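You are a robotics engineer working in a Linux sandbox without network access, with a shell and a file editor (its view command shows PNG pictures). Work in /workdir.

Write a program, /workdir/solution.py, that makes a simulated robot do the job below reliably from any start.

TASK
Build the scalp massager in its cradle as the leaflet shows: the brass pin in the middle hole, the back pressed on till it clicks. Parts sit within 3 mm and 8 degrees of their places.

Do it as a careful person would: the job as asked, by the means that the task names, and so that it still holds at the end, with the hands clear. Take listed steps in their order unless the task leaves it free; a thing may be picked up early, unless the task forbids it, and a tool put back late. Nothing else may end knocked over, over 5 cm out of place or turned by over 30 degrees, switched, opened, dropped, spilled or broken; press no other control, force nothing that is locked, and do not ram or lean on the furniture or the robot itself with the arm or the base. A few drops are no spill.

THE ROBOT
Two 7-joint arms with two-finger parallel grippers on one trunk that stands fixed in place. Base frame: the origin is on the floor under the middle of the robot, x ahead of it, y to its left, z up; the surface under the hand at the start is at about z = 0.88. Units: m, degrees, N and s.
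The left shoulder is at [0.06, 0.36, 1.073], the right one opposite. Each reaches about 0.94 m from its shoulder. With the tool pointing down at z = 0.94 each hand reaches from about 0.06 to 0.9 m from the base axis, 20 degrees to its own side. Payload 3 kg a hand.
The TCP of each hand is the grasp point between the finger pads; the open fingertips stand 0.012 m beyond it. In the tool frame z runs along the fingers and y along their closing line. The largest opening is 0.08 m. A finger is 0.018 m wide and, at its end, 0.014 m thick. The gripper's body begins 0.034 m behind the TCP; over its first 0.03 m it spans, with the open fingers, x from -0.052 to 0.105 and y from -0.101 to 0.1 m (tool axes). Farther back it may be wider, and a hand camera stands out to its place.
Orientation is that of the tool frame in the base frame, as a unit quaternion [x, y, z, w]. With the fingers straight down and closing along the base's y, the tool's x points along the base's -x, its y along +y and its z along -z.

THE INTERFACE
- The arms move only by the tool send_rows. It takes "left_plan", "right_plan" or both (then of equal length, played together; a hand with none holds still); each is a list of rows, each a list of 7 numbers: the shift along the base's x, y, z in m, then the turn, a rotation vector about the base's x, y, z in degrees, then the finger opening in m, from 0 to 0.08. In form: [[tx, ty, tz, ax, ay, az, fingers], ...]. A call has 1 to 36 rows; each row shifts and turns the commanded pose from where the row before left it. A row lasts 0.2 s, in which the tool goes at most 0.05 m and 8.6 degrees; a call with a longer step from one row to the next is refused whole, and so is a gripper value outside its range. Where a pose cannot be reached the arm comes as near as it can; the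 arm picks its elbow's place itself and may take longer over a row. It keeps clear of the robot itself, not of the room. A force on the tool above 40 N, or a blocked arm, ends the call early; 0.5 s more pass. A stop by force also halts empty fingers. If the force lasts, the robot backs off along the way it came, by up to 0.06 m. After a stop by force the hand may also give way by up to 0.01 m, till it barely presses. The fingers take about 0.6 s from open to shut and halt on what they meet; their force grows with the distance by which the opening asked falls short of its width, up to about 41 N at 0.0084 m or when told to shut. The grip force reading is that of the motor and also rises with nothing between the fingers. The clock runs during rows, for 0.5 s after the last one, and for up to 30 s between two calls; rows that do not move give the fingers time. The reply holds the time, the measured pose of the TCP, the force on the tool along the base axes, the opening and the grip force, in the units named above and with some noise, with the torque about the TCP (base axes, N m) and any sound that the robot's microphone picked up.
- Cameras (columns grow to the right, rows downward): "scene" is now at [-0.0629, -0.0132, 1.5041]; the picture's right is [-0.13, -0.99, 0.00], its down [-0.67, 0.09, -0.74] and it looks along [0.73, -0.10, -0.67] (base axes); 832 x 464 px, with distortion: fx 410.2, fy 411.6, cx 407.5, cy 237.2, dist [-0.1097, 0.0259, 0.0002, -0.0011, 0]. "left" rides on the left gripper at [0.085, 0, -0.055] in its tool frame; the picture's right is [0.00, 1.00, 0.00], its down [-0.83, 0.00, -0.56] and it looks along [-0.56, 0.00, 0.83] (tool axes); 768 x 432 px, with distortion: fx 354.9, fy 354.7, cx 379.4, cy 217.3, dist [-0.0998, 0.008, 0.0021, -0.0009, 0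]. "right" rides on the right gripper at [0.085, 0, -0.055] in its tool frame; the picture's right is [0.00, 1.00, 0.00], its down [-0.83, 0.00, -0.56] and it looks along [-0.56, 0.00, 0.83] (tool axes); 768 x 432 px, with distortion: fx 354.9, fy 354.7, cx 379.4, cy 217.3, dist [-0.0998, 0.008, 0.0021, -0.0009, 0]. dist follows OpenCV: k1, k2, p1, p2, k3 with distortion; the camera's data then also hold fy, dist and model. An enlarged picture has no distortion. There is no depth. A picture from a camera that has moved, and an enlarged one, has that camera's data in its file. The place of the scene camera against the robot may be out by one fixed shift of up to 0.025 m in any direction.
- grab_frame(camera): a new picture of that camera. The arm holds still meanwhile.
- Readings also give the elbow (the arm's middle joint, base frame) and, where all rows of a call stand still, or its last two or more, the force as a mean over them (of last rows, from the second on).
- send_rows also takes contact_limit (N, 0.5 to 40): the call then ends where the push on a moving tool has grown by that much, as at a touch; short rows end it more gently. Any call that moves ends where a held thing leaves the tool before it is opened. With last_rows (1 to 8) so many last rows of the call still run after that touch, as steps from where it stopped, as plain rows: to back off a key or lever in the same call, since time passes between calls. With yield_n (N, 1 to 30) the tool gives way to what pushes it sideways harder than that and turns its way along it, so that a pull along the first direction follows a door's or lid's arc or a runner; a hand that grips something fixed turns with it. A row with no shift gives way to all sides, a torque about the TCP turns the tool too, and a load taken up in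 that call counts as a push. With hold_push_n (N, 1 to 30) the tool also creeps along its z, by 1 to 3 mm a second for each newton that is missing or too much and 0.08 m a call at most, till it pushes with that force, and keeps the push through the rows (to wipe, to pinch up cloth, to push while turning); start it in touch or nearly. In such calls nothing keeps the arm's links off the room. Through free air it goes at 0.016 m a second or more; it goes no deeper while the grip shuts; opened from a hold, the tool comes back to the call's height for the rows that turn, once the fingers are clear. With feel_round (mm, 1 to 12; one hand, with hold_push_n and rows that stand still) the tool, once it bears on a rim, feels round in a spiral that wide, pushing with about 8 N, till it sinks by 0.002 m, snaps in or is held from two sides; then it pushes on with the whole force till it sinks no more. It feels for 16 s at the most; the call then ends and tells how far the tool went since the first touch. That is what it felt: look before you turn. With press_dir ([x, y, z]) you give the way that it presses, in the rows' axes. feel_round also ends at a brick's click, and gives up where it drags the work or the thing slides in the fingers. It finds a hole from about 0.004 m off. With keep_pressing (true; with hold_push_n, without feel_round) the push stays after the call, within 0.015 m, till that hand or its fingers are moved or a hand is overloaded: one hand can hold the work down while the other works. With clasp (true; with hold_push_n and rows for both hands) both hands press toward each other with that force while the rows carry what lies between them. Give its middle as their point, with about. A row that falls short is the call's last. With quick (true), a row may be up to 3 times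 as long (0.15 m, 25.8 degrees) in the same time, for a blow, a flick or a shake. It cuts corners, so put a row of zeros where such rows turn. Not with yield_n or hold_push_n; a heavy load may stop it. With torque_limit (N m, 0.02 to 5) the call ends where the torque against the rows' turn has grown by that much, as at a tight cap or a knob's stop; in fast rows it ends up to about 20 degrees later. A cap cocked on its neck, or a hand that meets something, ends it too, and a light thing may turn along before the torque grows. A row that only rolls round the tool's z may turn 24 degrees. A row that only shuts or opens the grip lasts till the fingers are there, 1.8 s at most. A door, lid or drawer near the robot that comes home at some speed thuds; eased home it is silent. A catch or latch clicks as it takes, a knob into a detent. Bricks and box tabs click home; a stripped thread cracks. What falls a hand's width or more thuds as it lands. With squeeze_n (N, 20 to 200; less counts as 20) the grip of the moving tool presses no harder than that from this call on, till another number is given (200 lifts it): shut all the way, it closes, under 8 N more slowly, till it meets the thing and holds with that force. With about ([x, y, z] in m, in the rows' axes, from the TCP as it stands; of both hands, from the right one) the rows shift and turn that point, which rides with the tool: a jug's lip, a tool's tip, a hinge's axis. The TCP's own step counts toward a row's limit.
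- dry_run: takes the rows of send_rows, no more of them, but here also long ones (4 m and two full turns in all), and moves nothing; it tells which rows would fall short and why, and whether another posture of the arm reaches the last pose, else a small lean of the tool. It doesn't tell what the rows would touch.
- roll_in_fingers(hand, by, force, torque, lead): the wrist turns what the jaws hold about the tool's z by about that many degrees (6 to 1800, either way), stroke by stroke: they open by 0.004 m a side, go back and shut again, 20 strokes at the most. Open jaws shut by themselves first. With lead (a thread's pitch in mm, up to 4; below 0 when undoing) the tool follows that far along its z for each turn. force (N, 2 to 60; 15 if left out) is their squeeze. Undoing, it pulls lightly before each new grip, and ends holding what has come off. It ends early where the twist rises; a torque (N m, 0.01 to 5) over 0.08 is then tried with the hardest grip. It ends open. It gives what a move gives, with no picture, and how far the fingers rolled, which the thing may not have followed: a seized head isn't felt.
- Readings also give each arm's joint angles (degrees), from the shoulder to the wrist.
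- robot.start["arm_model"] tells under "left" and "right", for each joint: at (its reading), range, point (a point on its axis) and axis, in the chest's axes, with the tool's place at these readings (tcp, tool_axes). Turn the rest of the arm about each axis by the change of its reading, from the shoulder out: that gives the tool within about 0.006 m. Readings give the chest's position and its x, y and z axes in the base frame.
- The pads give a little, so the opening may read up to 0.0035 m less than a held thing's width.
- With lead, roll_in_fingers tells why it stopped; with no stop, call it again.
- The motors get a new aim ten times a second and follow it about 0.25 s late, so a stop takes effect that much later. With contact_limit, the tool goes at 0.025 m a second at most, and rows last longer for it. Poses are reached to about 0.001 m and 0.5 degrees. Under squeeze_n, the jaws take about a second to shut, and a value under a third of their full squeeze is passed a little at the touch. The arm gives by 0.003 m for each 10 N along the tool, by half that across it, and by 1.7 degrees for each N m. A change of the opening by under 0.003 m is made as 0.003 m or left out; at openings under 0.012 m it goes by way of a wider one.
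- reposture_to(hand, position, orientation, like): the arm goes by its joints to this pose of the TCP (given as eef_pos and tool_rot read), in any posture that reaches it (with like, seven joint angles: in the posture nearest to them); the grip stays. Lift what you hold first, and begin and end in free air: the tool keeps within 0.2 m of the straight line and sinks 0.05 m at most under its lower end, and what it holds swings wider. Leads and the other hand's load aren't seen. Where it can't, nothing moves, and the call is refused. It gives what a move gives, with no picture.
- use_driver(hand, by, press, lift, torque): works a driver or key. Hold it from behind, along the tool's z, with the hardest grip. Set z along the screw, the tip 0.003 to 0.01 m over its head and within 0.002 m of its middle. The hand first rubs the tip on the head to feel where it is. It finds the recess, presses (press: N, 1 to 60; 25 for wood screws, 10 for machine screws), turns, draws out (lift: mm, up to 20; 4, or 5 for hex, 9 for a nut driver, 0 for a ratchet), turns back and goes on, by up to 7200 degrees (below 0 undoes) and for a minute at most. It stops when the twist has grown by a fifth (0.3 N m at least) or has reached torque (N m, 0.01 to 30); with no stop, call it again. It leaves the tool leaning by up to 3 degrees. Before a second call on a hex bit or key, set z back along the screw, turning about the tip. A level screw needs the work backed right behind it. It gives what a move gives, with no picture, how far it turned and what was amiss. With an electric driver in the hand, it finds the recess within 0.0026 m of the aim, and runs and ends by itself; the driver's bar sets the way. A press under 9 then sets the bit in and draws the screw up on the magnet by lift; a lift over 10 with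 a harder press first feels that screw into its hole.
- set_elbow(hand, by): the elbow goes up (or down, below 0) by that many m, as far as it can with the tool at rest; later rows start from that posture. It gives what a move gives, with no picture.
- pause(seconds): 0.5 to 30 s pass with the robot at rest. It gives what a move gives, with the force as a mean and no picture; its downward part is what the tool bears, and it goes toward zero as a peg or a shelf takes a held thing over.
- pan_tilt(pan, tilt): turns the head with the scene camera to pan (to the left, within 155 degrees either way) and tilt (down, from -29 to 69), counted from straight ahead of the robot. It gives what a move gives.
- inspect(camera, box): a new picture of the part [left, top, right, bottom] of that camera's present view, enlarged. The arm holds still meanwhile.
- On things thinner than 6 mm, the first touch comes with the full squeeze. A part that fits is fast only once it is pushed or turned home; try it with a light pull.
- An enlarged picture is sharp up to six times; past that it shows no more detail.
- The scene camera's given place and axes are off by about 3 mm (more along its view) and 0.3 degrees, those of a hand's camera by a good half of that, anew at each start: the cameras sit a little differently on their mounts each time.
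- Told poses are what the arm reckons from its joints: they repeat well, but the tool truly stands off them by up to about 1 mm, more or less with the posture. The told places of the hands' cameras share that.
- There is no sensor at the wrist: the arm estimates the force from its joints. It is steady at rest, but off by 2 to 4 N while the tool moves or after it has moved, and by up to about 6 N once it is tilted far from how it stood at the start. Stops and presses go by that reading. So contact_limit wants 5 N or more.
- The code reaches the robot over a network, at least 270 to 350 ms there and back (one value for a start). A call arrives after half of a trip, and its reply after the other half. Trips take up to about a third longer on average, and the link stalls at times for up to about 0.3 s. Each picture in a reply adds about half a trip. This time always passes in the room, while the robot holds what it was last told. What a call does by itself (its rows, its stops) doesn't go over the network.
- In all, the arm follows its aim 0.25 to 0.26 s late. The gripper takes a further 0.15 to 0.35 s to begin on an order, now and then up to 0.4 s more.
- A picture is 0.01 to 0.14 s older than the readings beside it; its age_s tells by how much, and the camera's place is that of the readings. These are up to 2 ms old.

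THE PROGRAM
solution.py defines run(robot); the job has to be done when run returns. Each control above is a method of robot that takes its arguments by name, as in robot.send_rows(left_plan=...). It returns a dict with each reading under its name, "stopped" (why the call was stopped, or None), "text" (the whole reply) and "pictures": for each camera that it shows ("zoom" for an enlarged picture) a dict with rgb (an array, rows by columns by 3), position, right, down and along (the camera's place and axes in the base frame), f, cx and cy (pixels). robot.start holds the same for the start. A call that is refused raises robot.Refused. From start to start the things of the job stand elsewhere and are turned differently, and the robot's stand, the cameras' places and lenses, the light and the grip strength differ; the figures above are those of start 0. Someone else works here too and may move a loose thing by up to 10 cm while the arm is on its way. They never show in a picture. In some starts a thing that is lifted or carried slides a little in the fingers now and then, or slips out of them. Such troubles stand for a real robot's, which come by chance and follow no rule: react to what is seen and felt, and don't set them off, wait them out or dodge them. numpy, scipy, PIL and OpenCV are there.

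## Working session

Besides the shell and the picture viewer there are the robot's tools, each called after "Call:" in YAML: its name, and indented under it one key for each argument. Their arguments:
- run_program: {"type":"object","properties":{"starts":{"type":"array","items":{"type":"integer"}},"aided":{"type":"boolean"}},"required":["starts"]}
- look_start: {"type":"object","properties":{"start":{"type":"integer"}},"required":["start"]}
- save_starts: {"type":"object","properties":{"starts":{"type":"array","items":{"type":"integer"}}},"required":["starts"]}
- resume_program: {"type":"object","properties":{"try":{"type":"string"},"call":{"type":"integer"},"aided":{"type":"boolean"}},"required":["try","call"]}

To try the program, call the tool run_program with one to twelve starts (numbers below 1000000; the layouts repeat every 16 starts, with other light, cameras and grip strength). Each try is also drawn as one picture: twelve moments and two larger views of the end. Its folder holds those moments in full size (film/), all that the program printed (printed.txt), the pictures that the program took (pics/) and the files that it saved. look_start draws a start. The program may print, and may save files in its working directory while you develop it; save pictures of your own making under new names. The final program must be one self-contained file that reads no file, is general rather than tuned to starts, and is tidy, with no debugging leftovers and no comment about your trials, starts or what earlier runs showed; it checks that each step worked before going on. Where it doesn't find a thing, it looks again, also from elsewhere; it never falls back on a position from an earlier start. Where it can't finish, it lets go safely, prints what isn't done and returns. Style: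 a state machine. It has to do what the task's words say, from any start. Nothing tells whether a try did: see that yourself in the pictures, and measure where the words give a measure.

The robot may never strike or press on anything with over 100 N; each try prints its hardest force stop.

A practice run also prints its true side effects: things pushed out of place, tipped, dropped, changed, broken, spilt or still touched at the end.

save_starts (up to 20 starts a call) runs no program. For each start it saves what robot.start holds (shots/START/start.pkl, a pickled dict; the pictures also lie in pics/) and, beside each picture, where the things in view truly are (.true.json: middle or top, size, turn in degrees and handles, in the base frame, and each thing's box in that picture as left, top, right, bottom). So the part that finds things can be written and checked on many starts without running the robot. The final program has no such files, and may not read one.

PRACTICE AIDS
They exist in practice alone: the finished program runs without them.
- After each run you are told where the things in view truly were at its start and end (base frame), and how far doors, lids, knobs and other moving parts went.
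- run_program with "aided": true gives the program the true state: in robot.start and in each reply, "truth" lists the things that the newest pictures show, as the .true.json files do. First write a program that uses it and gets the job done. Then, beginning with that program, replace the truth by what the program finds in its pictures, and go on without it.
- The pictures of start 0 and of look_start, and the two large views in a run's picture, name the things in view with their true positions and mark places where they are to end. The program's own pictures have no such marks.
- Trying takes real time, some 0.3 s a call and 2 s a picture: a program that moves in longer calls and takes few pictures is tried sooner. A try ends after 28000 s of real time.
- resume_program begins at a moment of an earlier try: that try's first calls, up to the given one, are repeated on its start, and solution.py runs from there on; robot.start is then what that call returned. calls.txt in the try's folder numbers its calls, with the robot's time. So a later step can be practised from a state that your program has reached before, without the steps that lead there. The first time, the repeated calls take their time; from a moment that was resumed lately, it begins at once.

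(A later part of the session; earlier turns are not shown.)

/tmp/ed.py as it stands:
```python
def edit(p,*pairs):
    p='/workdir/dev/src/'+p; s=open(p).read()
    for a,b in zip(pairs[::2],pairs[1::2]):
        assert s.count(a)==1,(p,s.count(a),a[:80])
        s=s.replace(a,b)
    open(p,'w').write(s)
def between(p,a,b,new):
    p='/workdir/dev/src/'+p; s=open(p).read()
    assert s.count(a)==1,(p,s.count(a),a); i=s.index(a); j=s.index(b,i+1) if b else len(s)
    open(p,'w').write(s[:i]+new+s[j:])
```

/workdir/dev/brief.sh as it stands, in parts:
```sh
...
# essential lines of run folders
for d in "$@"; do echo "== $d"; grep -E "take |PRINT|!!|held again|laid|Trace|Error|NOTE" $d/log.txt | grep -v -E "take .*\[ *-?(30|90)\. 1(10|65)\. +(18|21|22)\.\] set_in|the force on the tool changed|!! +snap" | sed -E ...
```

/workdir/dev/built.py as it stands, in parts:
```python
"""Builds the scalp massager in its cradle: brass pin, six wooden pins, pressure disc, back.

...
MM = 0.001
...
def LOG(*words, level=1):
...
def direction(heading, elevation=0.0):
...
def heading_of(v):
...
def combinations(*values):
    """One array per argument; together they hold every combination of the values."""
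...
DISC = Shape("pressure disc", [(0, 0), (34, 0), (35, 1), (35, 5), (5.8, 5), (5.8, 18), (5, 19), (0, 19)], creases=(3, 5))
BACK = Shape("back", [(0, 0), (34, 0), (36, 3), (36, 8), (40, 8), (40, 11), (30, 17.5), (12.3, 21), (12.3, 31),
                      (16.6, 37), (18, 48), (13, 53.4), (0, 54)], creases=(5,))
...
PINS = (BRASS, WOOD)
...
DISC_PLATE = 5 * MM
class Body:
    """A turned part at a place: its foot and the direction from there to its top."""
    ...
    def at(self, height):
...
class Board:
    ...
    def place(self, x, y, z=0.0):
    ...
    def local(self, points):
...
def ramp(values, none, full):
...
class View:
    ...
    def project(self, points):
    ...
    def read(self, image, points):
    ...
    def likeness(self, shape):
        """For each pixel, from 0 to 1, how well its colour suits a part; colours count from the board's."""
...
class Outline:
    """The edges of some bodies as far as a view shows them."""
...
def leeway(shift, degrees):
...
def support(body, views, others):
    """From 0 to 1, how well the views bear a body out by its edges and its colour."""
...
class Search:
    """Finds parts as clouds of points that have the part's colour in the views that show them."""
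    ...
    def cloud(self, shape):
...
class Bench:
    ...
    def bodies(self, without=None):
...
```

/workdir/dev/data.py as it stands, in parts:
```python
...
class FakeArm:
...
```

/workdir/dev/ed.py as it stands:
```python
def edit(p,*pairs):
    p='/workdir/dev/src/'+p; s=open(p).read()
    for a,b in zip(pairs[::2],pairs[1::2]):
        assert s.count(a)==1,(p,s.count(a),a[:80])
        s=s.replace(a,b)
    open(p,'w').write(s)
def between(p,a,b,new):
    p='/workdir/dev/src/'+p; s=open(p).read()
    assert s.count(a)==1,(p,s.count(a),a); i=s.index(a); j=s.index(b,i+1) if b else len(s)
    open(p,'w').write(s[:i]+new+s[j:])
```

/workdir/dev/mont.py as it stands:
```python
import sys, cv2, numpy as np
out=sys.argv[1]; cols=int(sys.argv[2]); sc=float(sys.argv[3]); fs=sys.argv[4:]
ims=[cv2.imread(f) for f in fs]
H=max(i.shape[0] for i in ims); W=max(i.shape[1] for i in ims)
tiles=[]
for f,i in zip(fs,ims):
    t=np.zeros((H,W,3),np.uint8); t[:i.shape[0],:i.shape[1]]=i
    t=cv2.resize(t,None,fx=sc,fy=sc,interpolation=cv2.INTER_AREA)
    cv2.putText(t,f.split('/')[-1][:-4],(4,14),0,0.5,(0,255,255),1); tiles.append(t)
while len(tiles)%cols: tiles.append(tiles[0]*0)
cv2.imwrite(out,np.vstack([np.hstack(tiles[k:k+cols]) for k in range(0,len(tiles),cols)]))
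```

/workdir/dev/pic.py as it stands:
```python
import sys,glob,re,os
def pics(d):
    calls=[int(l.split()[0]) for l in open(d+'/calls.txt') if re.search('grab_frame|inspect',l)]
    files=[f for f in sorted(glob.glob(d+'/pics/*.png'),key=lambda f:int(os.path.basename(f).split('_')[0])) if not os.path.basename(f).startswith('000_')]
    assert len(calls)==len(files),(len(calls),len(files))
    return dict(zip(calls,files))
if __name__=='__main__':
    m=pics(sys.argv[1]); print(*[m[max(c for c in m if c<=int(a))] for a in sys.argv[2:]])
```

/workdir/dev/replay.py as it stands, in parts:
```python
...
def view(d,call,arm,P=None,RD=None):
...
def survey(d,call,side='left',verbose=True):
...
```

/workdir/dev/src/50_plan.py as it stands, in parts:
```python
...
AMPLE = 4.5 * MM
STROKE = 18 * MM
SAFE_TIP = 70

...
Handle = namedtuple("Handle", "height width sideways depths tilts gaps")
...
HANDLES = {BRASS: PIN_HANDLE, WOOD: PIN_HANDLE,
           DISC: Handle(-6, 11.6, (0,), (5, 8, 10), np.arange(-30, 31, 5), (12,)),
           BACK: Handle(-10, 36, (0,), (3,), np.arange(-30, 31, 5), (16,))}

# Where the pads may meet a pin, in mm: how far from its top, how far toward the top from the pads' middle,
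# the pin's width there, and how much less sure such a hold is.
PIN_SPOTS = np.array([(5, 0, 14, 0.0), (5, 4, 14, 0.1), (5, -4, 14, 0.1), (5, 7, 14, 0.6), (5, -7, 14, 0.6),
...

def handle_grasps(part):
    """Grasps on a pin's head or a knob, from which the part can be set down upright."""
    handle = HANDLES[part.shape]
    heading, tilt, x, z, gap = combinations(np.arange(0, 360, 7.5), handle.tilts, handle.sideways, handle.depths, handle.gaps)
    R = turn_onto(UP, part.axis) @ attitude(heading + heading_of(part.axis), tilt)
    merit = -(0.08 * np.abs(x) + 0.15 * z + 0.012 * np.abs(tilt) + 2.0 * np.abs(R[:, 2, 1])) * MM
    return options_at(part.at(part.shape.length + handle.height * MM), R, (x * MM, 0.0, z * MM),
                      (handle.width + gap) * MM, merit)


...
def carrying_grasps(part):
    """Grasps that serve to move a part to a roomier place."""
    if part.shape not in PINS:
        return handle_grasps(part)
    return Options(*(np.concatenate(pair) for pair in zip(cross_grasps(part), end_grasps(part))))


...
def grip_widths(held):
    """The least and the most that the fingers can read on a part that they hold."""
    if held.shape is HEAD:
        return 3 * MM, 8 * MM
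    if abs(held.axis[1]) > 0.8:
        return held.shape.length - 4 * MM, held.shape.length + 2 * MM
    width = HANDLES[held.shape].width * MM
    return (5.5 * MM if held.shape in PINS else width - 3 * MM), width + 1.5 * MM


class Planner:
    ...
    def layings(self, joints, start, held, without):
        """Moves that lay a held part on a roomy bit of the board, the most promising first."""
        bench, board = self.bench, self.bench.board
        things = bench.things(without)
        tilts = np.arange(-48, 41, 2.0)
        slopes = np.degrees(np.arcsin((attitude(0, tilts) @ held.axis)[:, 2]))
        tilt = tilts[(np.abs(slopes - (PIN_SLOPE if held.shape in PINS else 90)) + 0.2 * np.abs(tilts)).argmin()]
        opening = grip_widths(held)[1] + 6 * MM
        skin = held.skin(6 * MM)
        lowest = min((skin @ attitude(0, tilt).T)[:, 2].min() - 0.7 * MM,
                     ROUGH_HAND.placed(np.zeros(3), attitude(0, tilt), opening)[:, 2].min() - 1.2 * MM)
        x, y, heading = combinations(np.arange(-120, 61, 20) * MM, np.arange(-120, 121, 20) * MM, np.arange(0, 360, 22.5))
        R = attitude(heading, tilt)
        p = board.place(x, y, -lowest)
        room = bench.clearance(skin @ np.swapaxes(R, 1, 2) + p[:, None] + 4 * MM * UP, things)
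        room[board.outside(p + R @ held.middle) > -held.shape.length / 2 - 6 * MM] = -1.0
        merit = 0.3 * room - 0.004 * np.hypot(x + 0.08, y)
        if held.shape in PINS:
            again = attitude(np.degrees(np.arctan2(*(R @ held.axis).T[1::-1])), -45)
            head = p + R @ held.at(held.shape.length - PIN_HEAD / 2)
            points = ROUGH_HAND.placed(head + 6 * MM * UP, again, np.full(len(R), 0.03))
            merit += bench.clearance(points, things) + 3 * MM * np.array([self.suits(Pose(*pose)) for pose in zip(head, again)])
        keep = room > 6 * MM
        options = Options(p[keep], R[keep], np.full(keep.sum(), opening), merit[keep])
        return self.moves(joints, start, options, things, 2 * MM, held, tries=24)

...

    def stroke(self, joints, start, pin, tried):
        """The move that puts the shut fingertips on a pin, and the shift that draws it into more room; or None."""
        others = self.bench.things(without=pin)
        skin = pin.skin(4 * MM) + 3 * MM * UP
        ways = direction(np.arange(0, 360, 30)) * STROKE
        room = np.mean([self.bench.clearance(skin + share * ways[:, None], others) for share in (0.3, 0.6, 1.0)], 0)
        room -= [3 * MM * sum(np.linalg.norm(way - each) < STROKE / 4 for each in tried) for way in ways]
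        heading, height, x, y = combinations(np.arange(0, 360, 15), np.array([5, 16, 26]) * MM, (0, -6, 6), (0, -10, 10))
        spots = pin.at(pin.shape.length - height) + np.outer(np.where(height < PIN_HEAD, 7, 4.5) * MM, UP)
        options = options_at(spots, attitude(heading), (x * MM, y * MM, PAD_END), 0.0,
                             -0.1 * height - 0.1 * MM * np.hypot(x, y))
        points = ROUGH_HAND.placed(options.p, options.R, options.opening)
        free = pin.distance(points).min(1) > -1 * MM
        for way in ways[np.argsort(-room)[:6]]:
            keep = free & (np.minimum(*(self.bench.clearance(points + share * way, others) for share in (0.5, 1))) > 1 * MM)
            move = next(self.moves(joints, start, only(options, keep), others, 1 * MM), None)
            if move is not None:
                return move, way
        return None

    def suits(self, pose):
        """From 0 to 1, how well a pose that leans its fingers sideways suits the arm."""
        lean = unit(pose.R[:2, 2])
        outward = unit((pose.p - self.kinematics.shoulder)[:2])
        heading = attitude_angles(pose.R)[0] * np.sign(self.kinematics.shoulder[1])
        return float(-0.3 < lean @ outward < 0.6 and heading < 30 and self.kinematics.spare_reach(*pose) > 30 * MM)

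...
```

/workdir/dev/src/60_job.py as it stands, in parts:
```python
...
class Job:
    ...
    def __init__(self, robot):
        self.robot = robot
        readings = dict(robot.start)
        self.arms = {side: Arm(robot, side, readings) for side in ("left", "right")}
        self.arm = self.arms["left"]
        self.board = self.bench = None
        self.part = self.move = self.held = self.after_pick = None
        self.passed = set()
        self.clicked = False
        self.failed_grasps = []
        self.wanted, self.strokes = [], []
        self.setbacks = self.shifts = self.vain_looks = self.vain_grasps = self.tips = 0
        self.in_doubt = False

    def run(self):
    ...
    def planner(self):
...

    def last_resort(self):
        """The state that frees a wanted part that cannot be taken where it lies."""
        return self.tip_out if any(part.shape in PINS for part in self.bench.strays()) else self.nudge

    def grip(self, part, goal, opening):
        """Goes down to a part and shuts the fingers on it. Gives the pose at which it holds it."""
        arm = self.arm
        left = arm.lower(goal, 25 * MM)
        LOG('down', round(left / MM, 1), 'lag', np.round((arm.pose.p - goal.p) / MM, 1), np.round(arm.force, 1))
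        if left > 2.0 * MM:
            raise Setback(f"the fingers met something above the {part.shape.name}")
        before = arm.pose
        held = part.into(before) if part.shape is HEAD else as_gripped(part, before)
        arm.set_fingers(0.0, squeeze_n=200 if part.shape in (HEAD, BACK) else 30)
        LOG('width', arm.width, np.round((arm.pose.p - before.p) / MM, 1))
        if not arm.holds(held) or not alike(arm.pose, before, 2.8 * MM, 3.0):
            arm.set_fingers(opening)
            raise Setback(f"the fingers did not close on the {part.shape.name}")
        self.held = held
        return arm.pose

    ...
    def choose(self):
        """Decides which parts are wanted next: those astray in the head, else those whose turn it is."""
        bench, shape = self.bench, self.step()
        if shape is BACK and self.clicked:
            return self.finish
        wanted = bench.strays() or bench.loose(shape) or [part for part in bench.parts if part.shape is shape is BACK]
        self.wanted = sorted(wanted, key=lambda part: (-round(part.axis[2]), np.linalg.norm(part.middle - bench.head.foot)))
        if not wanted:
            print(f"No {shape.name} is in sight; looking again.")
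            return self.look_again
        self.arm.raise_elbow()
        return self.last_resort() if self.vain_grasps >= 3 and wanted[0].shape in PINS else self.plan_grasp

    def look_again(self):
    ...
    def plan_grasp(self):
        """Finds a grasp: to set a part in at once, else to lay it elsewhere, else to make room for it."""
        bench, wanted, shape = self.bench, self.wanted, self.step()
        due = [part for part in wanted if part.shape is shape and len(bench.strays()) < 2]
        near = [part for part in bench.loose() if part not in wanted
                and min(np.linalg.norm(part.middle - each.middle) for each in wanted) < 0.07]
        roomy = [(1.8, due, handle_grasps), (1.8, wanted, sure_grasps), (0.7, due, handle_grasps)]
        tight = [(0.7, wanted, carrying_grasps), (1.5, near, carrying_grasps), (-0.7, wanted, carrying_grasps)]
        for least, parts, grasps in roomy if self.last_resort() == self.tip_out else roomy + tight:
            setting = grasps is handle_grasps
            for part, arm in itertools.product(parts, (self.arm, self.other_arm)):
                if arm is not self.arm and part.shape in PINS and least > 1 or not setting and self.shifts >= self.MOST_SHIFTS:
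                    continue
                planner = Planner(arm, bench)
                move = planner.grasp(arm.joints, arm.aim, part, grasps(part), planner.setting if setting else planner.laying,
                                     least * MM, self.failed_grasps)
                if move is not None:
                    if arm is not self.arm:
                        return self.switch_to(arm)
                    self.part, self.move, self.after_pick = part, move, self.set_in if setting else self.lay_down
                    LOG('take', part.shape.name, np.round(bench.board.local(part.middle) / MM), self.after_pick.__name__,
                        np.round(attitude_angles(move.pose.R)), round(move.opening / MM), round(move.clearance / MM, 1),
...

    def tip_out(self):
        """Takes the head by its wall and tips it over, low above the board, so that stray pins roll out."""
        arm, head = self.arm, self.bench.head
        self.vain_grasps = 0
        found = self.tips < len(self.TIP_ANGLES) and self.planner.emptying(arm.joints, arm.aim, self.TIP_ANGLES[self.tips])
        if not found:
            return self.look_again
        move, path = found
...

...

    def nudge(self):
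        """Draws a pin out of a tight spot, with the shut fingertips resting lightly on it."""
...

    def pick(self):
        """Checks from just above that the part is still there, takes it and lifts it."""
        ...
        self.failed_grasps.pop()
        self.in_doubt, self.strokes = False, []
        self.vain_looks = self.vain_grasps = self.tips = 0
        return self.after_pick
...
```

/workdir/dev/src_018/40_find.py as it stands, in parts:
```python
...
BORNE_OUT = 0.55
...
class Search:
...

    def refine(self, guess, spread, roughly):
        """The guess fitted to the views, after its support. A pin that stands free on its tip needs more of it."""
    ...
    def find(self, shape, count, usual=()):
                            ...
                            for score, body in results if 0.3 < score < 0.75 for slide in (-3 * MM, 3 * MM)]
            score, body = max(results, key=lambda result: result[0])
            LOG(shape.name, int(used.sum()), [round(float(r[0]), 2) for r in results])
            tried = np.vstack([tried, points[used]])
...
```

```bash
cd /workdir; for s in 0 2 5 12 14; do echo == $s; grep -E "NOTE|nudge|!! .*(limit|block)" runs/020_start$s/log.txt | grep -v "> nudge" | sed -E 's/array//g; s/\. +/ /g; s/\[ +/[/g; s/\.\]/]/g; s/wooden pin/wood/; s/; the commanded pose.*//' | cut -c1-150; done; grep -h -B12 -A2 "passed its l" runs/020_start0/detail.txt | cut -c1-330 | tail -8;  python3 dev/mont.py dev/m0.png 3 0.62 $(for s in 0 2 5 12 14; do n=$(grep "NOTE lies" runs/020_start$s/log.txt | tail -1 | cut -d' ' -f2); python3 dev/pic.py runs/020_start$s $((n+12)); done)
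```

```text
== 0
301.3 118 NOTE pins [([15., 134.,   6])]
301.3 118 take nudge [4 132 27] [45 -0 0] [-18 0 0]
314.9 122 nudge down 0.0 [-0.8  0.6  3.2]
317.1 123    !! stopped in row 7 (left hand): the force on the tool passed its limit at 40  None
317.1 123 nudged stopped in row 7 (left hand): the force on the tool passed its limit at 40 N (the readings are from after the stop)
366.2 146 NOTE pins [([18., 133.,   6])]
559.7 207 NOTE drop pressure disc [-30 -6 0]
563.1 210 NOTE lies [-1 -1 59] 0
644.4 238 NOTE drop back [16 -43 0]
648.1 241 NOTE lies [-25 -123 26] 121
== 2
294.4 118 NOTE pins [([-63., 184.,   6])]
294.4 118 take nudge [-61 201 27] [-0 -0 0] [9 16 0]
311.2 122 nudge down 2.4 [-2.2 -0.1 -0.9]
313.7 123 nudged None [-2.9 -1.5  0.5]
361.3 145 NOTE pins [([-63., 183.,   6])]
798.7 291 NOTE drop pressure disc [16 -2 0]
802.3 294 NOTE lies [0 0 59] 0
883.1 323 NOTE drop back [10 -24 0]
886.5 326 NOTE lies [56 -103 26] 121
== 5
405.5 150 NOTE pins [([-89.,   4.,   6]), ([-125.,  147.,    6])]
405.5 150 take nudge [-105 -2 27] [-0 -0 0] [0 18 0]
433.1 154 nudge down 0.0 [-0.5  0.8  2 ]
435.6 155 nudged None [-3.9 -2.6  4 ]
483.2 177 NOTE pins [([-87.,   8.,   6]), ([-126.,  147.,    6])]
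779.4 275 NOTE drop pressure disc [-11 -41 0]
783.1 278 NOTE lies [-29 -110 11] 155
== 12
281.1 115 NOTE pins [([-130.,  158.,    6])]
281.1 115 take nudge [-136 142 27] [60 -0 0] [0 18 0]
298.6 120 nudge down 0.0 [-1.8  0.3  4 ]
301.0 121 nudged None [-1.6 -5.6  5.9]
349.8 144 NOTE pins [([-128.,  168.,    6])]
458.5 178 NOTE drop pressure disc [-39 25 0]
462.1 181 NOTE lies [-102 49 11] 155
== 14
248.8 99 NOTE pins [([7., 88.,  6]), ([-46., 202.,   4])]
248.8 99 take nudge [7 84 22] [75 -0 0] [-9 16 0]
268.8 104 nudge down 0.0 [-2 0.1  5.4]
271.3 105 nudged None [-0.5 -3.6  5.5]
316.2 125 NOTE pins [([-1., 95.,  6]), ([-46., 202.,   4])]
746.7 259 NOTE drop pressure disc [-9 -14 0]
750.3 262 NOTE lies [-8 -15 73] 0
834.9 290 NOTE drop pressure disc [-46 35 0]
838.7 293 NOTE lies [-50 37 35] 64
312.4 121   CALL send_rows 12 {'contact_limit': 7.0} t: 312.4 | left_eef_pos: [0.6908, 0.0774, 0.9248] | left_tool_rot: [-0.384, 0.923, 0.002, 0.001] | left_ft_force: [0.6, 0.7, -0.1] | left_wrist_torque: [0.05, -0.1, 0.2] | left_grip_width: 0.0 | left_finger_force: 31.5 | left_joint angles: [29.6, 33.9, -6.4, 92.1, 4.1, 54.4, 6
314.9 122   CALL send_rows 8 {'contact_limit': 6.0} t: 314.9 | left_eef_pos: [0.6903, 0.0768, 0.9185] | left_tool_rot: [-0.384, 0.923, -0.002, 0.001] | left_ft_force: [-0.8, 0.6, 3.2] | left_wrist_torque: [0.04, 0.04, 0.16] | left_grip_width: 0.0 | left_finger_force: 32.1 | left_joint angles: [29.4, 34.1, -6.2, 92.8, 4.5, 53.0, 
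314.9 122 nudge down 0.0 [-0.8  0.6  3.2]
317.1 123   CALL send_rows 8 {'contact_limit': 12.0} t: 317.1 | left_eef_pos: [0.6801, 0.0785, 0.919] | left_tool_rot: [-0.384, 0.923, -0.005, 0.002] | left_ft_force: [0.5, 0.2, -0.2] | left_wrist_torque: [-0.1, -0.12, -0.1] | left_grip_width: 0.0099 | left_finger_force: 0.1 | left_joint angles: [29.7, 32.2, -6.2, 96.0, 4.5, 51.
317.1 123    !! stopped in row 7 (left hand): the force on the tool passed its limit at 40  None
317.1 123 nudged stopped in row 7 (left hand): the force on the tool passed its limit at 40 N (the readings are from after the stop); the commanded pose is now the measured one [ 0.5  0.2 -0.2]
320.7 124   CALL send_rows 14 {'contact_limit': 15.0} t: 320.7 | left_eef_pos: [0.6799, 0.0787, 0.9647] | left_tool_rot: [-0.384, 0.923, -0.002, 0.004] | left_ft_force: [1.0, 0.2, -0.4] | left_wrist_torque: [0.14, 0.01, -0.13] | left_grip_width: 0.0 | left_finger_force: 0.1 | left_joint angles: [30.0, 28.8, -6.6, 94.3, 3.6, 56.6
320.7 124 > survey
```

View /workdir/dev/m0.png

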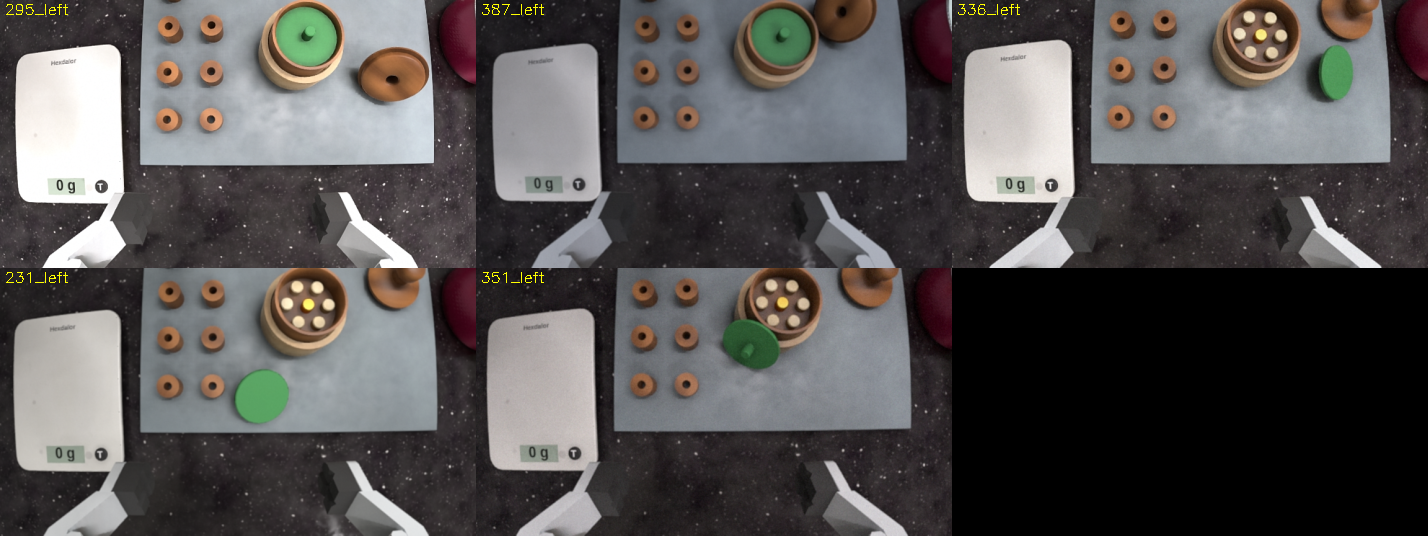

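```bash
cd /workdir; cat dev/replay.py; python3 - <<'E'
import sys; sys.path.insert(0,'dev')
from ed import *
between('50_plan.py','    def stroke(self','    def suits(self','')
edit('50_plan.py','STROKE = 18 * MM\n','',
'''           BACK: Handle(-10, 36, (0,), (3,), np.arange(-30, 31, 5), (16,))}
''','''           BACK: Handle(-10, 36, (0,), (3,), np.arange(-30, 31, 5), (16,))}
RIGHTING_HANDLES = {DISC: Handle(-16.5, 70, (-4, 0, 4), (4, 7), np.arange(-175, 181, 5), (9.5,)),
                    BACK: Handle(-10, 36, (-4, 0, 4), (3, 7), np.arange(-105, 106, 5), (8, 16))}
''',
'''def handle_grasps(part):
    """Grasps on a pin's head or a knob, from which the part can be set down upright."""
    handle = HANDLES[part.shape]
''','''def handle_grasps(part, handles=HANDLES):
    """Grasps on a pin's head or a knob, from which the part can be set down upright."""
    handle = handles[part.shape]
''',
'''    merit = -(0.08 * np.abs(x) + 0.15 * z + 0.012 * np.abs(tilt) + 2.0 * np.abs(R[:, 2, 1])) * MM
''','''    merit = -(0.08 * np.abs(x) + 0.15 * z + 0.012 * np.abs(tilt) + 4.0 * ramp(np.abs(tilt), 105, 125)
              + 2.0 * np.abs(R[:, 2, 1])) * MM
''',
'''    """Grasps that serve to move a part to a roomier place."""
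    if part.shape not in PINS:
        return handle_grasps(part)
''','''    """Grasps that serve to move a part to a roomier place, or to right one that has toppled."""
    if part.shape not in PINS:
        return handle_grasps(part, HANDLES if part.axis[2] > 0.8 else RIGHTING_HANDLES)
''',
'''    if abs(held.axis[1]) > 0.8:
        return held.shape.length - 4''','''    if held.shape is DISC and np.linalg.norm(held.at(DISC_PLATE / 2) - [0, 0, 5.5 * MM]) < 7 * MM:
        return 2 * DISC.radius - 6 * MM, 2 * DISC.radius + 2 * MM
    if abs(held.axis[1]) > 0.8:
        return held.shape.length - 4''',
'np.arange(-48, 41, 2.0)','np.arange(-48, 41 if held.shape in PINS else 53, 2.0)')
between('60_job.py','    def nudge(self)','    def pick(self)','')
between('60_job.py','    def last_resort(self)','    def grip(self','')
edit('60_job.py','''        self.wanted, self.strokes = [], []
''','''        self.wanted = []
''','''        self.in_doubt, self.strokes = False, []
''','''        self.in_doubt = False
''',
'''        return self.last_resort() if self.vain_grasps >= 3 and wanted[0].shape in PINS else self.plan_grasp
''','''        return self.tip_out if self.vain_grasps >= 2 and self.can_tip_out() else self.plan_grasp
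''',
'roomy if self.last_resort() == self.tip_out else','roomy if self.can_tip_out() else',
'''        return self.last_resort()
''','''        return self.tip_out if self.can_tip_out() else self.look_again
''',
'''    def grip(self''','''    def can_tip_out(self):
        """Whether something lies astray in the head that would fall out of it."""
        strays = self.bench.strays()
        return self.tips < len(self.TIP_ANGLES) and any(part.shape in PINS or part.axis[2] < 0 for part in strays)

    def grip(self''',
'self.tips < len(self.TIP_ANGLES) and self.planner.emptying','self.planner.emptying',
'''        if not found:
            return self.look_again''','''        if found is None:
            return self.look_again''','so that stray pins roll out','so that what lies astray in it falls out')
edit('40_find.py','''    def refine(self, guess''','''    def toppled(self, shape, middle):
        """For each slope of its axis, the way of lying near a middle in which a part best suits the colours."""
        shifts = middle + np.column_stack(combinations(*[np.linspace(-9, 9, 5) * MM] * 3))
        guesses = []
        for elevation in (-65, -31, 0, 25, 55):
            ways = []
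            for axis in direction(np.arange(0, 360, 20), elevation):
                skin = Body(shape, np.zeros(3), axis).skin(8 * MM)[::5]
                feet = shifts - skin.mean(0)
                scores = sum(view.read(view.likeness(shape), feet[:, None] + skin).mean(1) for view in self.views)
                ways.append((scores.max(), Body(shape, feet[scores.argmax()], axis)))
            guesses.append(max(ways, key=lambda way: way[0])[1])
        return guesses

    def refine(self, guess''',
'''            score, body = max(results, key=lambda result: result[0])
            LOG(shape.name, int''','''            elif not any(score > BORNE_OUT and body.axis[2] > 0.99 for score, body in results):
                results += [self.refine(guess, leeway(10 * MM, 20), roughly=True)
                            for guess in self.toppled(shape, points[used].mean(0))]
            score, body = max(results, key=lambda result: result[0])
            LOG(shape.name, int''')
E
for s in 0 2 5 12 14; do n=$(grep "NOTE lies" runs/020_start$s/log.txt | tail -1 | cut -d' ' -f2); grep " board \[" runs/020_start$s/log.txt | awk -v n=$n '$2>n{printf "%s ", $2}' | cut -c1-40; echo; done
```

```text
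from state import *
import re, ast, os
from pic import pics
from PIL import Image
def readings_at(d):
    out={}; cur={}
    for l in open(d+'/detail.txt'):
        if ' CALL ' in l:
            for m in re.finditer(r'((?:left|right)_(?:eef_pos|tool_rot|grip_width|joint angles)): (\[[^\]]*\]|[-0-9.]+)',l): cur[m[1]]=ast.literal_eval(m[2])
            out[int(l.split()[1])]=dict(cur)
    return out
def view(d,call,arm,P=None,RD=None):
    P=P or pics(d); RD=RD or readings_at(d); f=P[call]; pic=json.load(open(f[:-3]+'json')); pic['rgb']=np.array(Image.open(f).convert('RGB'))
    arm.readings=RD[call]; return S.View(pic,arm)
def survey(d,call,side='left',verbose=True):
    P=pics(d); RD=readings_at(d)
    first=max(int(l.split()[1]) for l in open(d+'/log.txt') if '> survey' in l and int(l.split()[1])<call)
    arm=FakeArm(side); vs=[view(d,c,arm,P,RD) for c in sorted(P) if first<c<=call]
    board=S.Board(*pickle.load(open(sorted(glob.glob(d+'/state*.pkl'))[0],'rb'))['board'])
    job=S.Job.__new__(S.Job); job.arm=arm; job.board=board; job.bench=True; job.in_doubt=False; job.passed={S.BRASS,S.WOOD,S.DISC}
    job.take_views=lambda p: vs
    S.LOG=(lambda *a,**k: print('  ',*a) if not any(isinstance(x,str) and x in ('usual','board') for x in a) else None) if verbose else (lambda *a,**k: None)
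    job.survey(); return job.bench,vs
if __name__=='__main__':
    for call in sys.argv[2:]:
        t=time.time(); b,vs=survey(sys.argv[1],int(call))
        print(call,'%.1fs'%(time.time()-t),len(b.parts),[(p.shape.name[:4],tuple((b.board.local(p.middle)/MM).round()),round(S.heading_of(p.axis)),round(90-S.angle_between(p.axis,S.UP))) for p in b.loose()].__repr__().replace('np.float64',''))
263 284 307 331 

347 368 393 417 

299 329 358 388 420 452 482 511 542 571 

202 231 261 290 320 350 380 409 439 469 

315 336 360 383 
```

```bash
cd /workdir/dev; sed -i 's/job.in_doubt=False;/job.in_doubt=False; job.clicked=False;/' replay.py; (for a in "0 263 307" "2 347 393" "14 315 360"; do set -- $a; python3 replay.py ../runs/020_start$1 $2 $3 2>&1 | grep -v "pin "; done > /tmp/a.txt & for a in "5 299 329 358" "12 202 231 261"; do set -- $a; python3 replay.py ../runs/020_start$1 $2 $3 $4 2>&1 | grep -v "pin "; done > /tmp/b.txt; wait); cat /tmp/a.txt /tmp/b.txt | grep -v "head supp" | cut -c1-170
```

```text
   back 2541 [0.33, 0.34, 0.28, 0.2, 0.24, 0.23, 0.33]
   back 2529 [0.11, 0.11, 0.12, 0.08, 0.08, 0.08, 0.08]
   back 714 [0.11, 0.11, 0.11, 0.13, 0.17, 0.1, 0.13]
   back 720 [0.03, 0.24, 0.21, 0.21, 0.21, 0.16, 0.21]
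   back 654 [0.11, 0.09, 0.1, 0.14, 0.1, 0.11, 0.11]
263 38.9s 1 []
   back 2063 [0.21, 0.22, 0.26, 0.79, 0.27, 0.16, 0.17]
307 21.2s 2 [('back', ((-23.0), (-122.0), (26.0)), -28, -30)]
   back 2508 [0.17, 0.17, 0.22, 0.14, 0.19, 0.2, 0.22]
   back 2856 [0.06, 0.05, 0.04, 0.04, 0.06, 0.07, 0.1]
   back 1092 [0.04, 0.06, 0.06, 0.06, 0.1, 0.09, 0.1]
   back 642 [0.06, 0.06, 0.04, 0.05, 0.05, 0.04, 0.06]
   back 556 [0.05, 0.21, 0.21, 0.19, 0.11, 0.13, 0.16]
347 34.6s 1 []
   back 1932 [0.14, 0.2, 0.15, 0.7, 0.19, 0.16, 0.17]
393 17.3s 2 [('back', ((55.0), (-103.0), (26.0)), -58, -30)]
   back 2311 [0.68, 0.68]
   pressure disc 6266 [0.18, 0.23, 0.17, 0.12, 0.74, 0.6, 0.14]
315 21.7s 9 [('back', ((60.0), (-140.0), (27.0)), -104, 90), ('pres', ((-51.0), (37.0), (34.0)), 148, 26)]
   back 1831 [0.41, 0.52, 0.26, 0.2, 0.19, 0.15, 0.18]
   back 1459 [0.17, 0.14, 0.14, 0.2, 0.17, 0.17, 0.14]
   back 1381 [0.1, 0.05, 0.08, 0.09, 0.12, 0.09, 0.1]
   back 527 [0.04, 0.04, 0.08, 0.06, 0.09, 0.08, 0.08]
   back 593 [0.07, 0.18, 0.12, 0.15, 0.14, 0.14, 0.19]
   pressure disc 3776 [0.08, 0.14, 0.11, 0.11, 0.13, 0.49, 0.19]
   pressure disc 168 [0.13, 0.03, 0.41, 0.33, 0.23, 0.19, 0.1]
360 45.7s 4 []
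   back 2316 [0.74, 0.74]
   pressure disc 9191 [0.29, 0.76, 0.92, 0.27, 0.22, 0.24, 0.76]
299 18.5s 9 [('back', ((60.0), (-140.0), (27.0)), 127, 90), ('pres', ((-30.0), (-110.0), (11.0)), 71, -65)]
   pressure disc 9197 [0.29, 0.76, 0.96, 0.27, 0.22, 0.19, 0.75]
329 21.2s 2 [('pres', ((-30.0), (-110.0), (11.0)), 71, -65)]
   back 2303 [0.75, 0.75]
   pressure disc 9133 [0.29, 0.77, 0.93, 0.28, 0.23, 0.21, 0.77]
358 15.1s 9 [('back', ((60.0), (-140.0), (27.0)), -134, 90), ('pres', ((-29.0), (-109.0), (11.0)), 76, -65)]
   back 2320 [0.68, 0.68]
   pressure disc 10897 [0.69, 0.7, 0.85, 0.85, 0.15, 0.12, 0.12]
202 23.4s 9 [('back', ((60.0), (-140.0), (27.0)), -140, 90), ('pres', ((-101.0), (50.0), (10.0)), 33, -65)]
   back 2313 [0.68, 0.68]
   pressure disc 10910 [0.7, 0.7, 0.86, 0.86, 0.14, 0.08, 0.55]
231 22.3s 9 [('back', ((60.0), (-140.0), (27.0)), 84, 90), ('pres', ((-101.0), (50.0), (10.0)), 33, -65)]
   back 2342 [0.67, 0.67]
   pressure disc 10913 [0.71, 0.7, 0.87, 0.87, 0.14, 0.08, 0.13]
261 23.9s 9 [('back', ((60.0), (-140.0), (27.0)), -74, 90), ('pres', ((-101.0), (50.0), (10.0)), 33, -65)]
```

```bash
cd /workdir/dev; python3 - <<'E'
s=open('replay.py').read()
s=s.replace("arm=FakeArm(side); vs","side=P[call].split('_')[-1][:-4]; arm=FakeArm(side); vs")
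open('replay.py','w').write(s)
E
cat > t14.py <<'E'
from replay import *
keep={}
orig=S.Search.find
def find(self,shape,count,usual=()):
    keep['s']=self; raise StopIteration
S.Search.find=find
def search(d,call):
    try: survey(d,call)
    except StopIteration: return keep['s']
def draw(s,bodies,out,idx,around):
    tiles=[]
    for i in idx:
        v=s.views[i]; c=v.project(around).astype(int); im=cv2.resize(v.rgb,None,fx=2,fy=2)[...,::-1].copy()
        lk=cv2.resize((v.likeness(bodies[0].shape)*255).astype(np.uint8),None,fx=2,fy=2)
        for b,col in zip(bodies,[(0,255,0),(255,0,255),(255,255,0)]):
            for p in v.project(S.Outline(v,[b],s.known).points): cv2.circle(im,tuple((p*2+.5).astype(int)),1,col,-1)
        crop=lambda a: cv2.getRectSubPix(a,(280,280),(float(c[0]*2),float(c[1]*2)))
        tiles.append(np.vstack([crop(im),cv2.cvtColor(crop(lk),cv2.COLOR_GRAY2BGR)]))
    cv2.imwrite(out,np.hstack(tiles))
if __name__=='__main__':
    s=search('../runs/020_start0',263); b=s.board
    pts=s.cloud(S.BACK); g,used=s.guesses(S.BACK,pts); print(len(pts),used.sum(),(b.local(pts[used].mean(0))/MM).round())
    ax=S.direction(-28,-31); true=S.Body(S.BACK,b.place(-.024,-.1225,.026)-ax*.027,ax); print('true mean',(b.local(true.skin().mean(0))/MM).round(),S.support(true,s.views,s.known))
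    T=s.toppled(S.BACK,pts[used].mean(0))
    for t in T: print((b.local(t.middle)/MM).round(),round(S.heading_of(t.axis)),t.axis[2].round(2))
    sc,r=s.refine(true,S.leeway(10*MM,20),True); print(sc,(b.local(r.middle)/MM).round())
    draw(s,[true,T[1]],'m0.png',[0,2,3,7,8],true.middle)
E
python3 t14.py
```

```text
8099 2541 [ -34. -115.   36.]
true mean [ -29. -120.   29.] 0.554610811766446
[ -37. -121.   21.] -160 -0.91
[ -35. -115.   24.] 100 -0.52
[ -33. -109.   27.] 80 0.0
[ -34. -128.   30.] -140 0.42
[ -36. -123.   32.] -120 0.82
0.8946133114233394 [ -23. -122.   26.]
```

View /workdir/dev/m0.png

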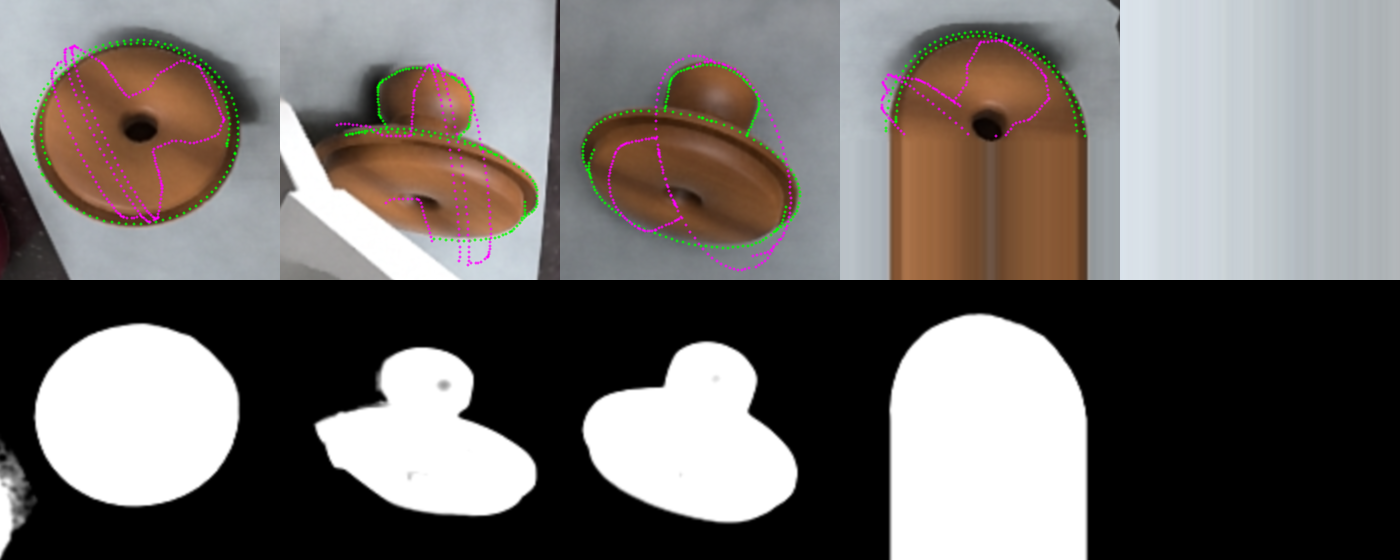

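```bash
cd /workdir/dev; python3 - <<'E'
from ed import *
between('40_find.py','    def toppled(self','    def refine(self','''    def toppled(self, shape, middle):
        """For each slope of its axis, the way of lying near a middle in which a part least oversteps its colour."""
        shifts = middle + np.column_stack(combinations(*[np.linspace(-12, 12, 7) * MM] * 3))
        images = [(1 - view.likeness(shape)) * mask for view, mask in zip(self.views, self.unexplained)]
        guesses = []
        for elevation in (-65, -31, 0, 25, 55):
            ways = []
            for axis in direction(np.arange(0, 360, 20), elevation):
                skin = Body(shape, np.zeros(3), axis).skin(8 * MM)[::5]
                feet = shifts - skin.mean(0)
                misses = sum(view.read(image, feet[:, None] + skin).mean(1) for view, image in zip(self.views, images))
                ways.append((misses.min(), Body(shape, feet[misses.argmin()], axis)))
            guesses.append(min(ways, key=lambda way: way[0])[1])
        return guesses

''')
E
(for a in "0 263 284 307 331" "2 347 368 393 417" ; do set -- $a; python3 replay.py ../runs/020_start$1 $2 $3 $4 $5 2>&1 | grep -v "pin "; done > /tmp/a.txt & for a in "5 299 329" "12 202" "14 315 336 360 383"; do set -- $a; python3 replay.py ../runs/020_start$1 $2 $3 $4 $5 2>&1 | grep -v "pin "; done > /tmp/b.txt; wait); cat /tmp/a.txt /tmp/b.txt | grep -v "head supp" | cut -c1-170
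```

```text
   back 2541 [0.33, 0.34, 0.23, 0.89, 0.31, 0.24, 0.26]
263 20.9s 2 [('back', ((-23.0), (-122.0), (26.0)), -28, -30)]
   back 2549 [0.34, 0.34, 0.24, 0.9, 0.31, 0.23, 0.26]
284 21.0s 2 [('back', ((-23.0), (-122.0), (26.0)), -28, -31)]
   back 2123 [0.21, 0.22, 0.23, 0.82, 0.28, 0.2, 0.18]
307 23.6s 2 [('back', ((-23.0), (-122.0), (26.0)), -28, -30)]
   back 2532 [0.34, 0.34, 0.23, 0.9, 0.31, 0.23, 0.26]
331 20.7s 2 [('back', ((-23.0), (-122.0), (26.0)), -28, -30)]
   back 2508 [0.17, 0.17, 0.16, 0.75, 0.17, 0.16, 0.17]
347 20.1s 2 [('back', ((55.0), (-103.0), (26.0)), -59, -30)]
   back 2497 [0.17, 0.19, 0.21, 0.74, 0.17, 0.16, 0.18]
368 19.6s 2 [('back', ((55.0), (-103.0), (26.0)), -59, -30)]
   back 2080 [0.13, 0.2, 0.14, 0.75, 0.29, 0.19, 0.16]
393 16.7s 2 [('back', ((55.0), (-103.0), (26.0)), -59, -30)]
   back 2511 [0.17, 0.19, 0.15, 0.75, 0.17, 0.18, 0.18]
417 16.1s 2 [('back', ((55.0), (-103.0), (26.0)), -59, -30)]
   back 2316 [0.74, 0.74]
   pressure disc 9191 [0.29, 0.76, 0.92, 0.2, 0.18, 0.25, 0.76]
299 16.8s 9 [('back', ((60.0), (-140.0), (27.0)), 127, 90), ('pres', ((-30.0), (-110.0), (11.0)), 71, -65)]
   pressure disc 9197 [0.29, 0.76, 0.96, 0.15, 0.21, 0.19, 0.76]
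329 18.5s 2 [('pres', ((-30.0), (-110.0), (11.0)), 71, -65)]
   back 2320 [0.68, 0.68]
   pressure disc 10897 [0.69, 0.7, 0.84, 0.84, 0.14, 0.69, 0.7]
202 22.4s 9 [('back', ((60.0), (-140.0), (27.0)), -140, 90), ('pres', ((-101.0), (50.0), (10.0)), 33, -65)]
   back 2311 [0.68, 0.68]
   pressure disc 6266 [0.18, 0.23, 0.18, 0.17, 0.74, 0.6, 0.14]
315 21.8s 9 [('back', ((60.0), (-140.0), (27.0)), -104, 90), ('pres', ((-51.0), (37.0), (34.0)), 148, 26)]
   back 2335 [0.68, 0.68]
   pressure disc 6303 [0.19, 0.24, 0.19, 0.16, 0.75, 0.6, 0.15]
336 21.5s 9 [('back', ((60.0), (-140.0), (27.0)), 100, 90), ('pres', ((-51.0), (37.0), (35.0)), 148, 26)]
   back 1979 [0.42, 0.55]
   pressure disc 5052 [0.15, 0.15, 0.14, 0.2, 0.43, 0.6, 0.44]
360 20.9s 7 [('back', ((60.0), (-140.0), (27.0)), 52, 90), ('pres', ((-51.0), (37.0), (35.0)), 148, 26)]
   back 2347 [0.69, 0.69]
   pressure disc 6325 [0.21, 0.25, 0.19, 0.13, 0.75, 0.61, 0.15]
383 20.0s 9 [('back', ((60.0), (-140.0), (27.0)), 115, 90), ('pres', ((-51.0), (37.0), (34.0)), 148, 26)]
```

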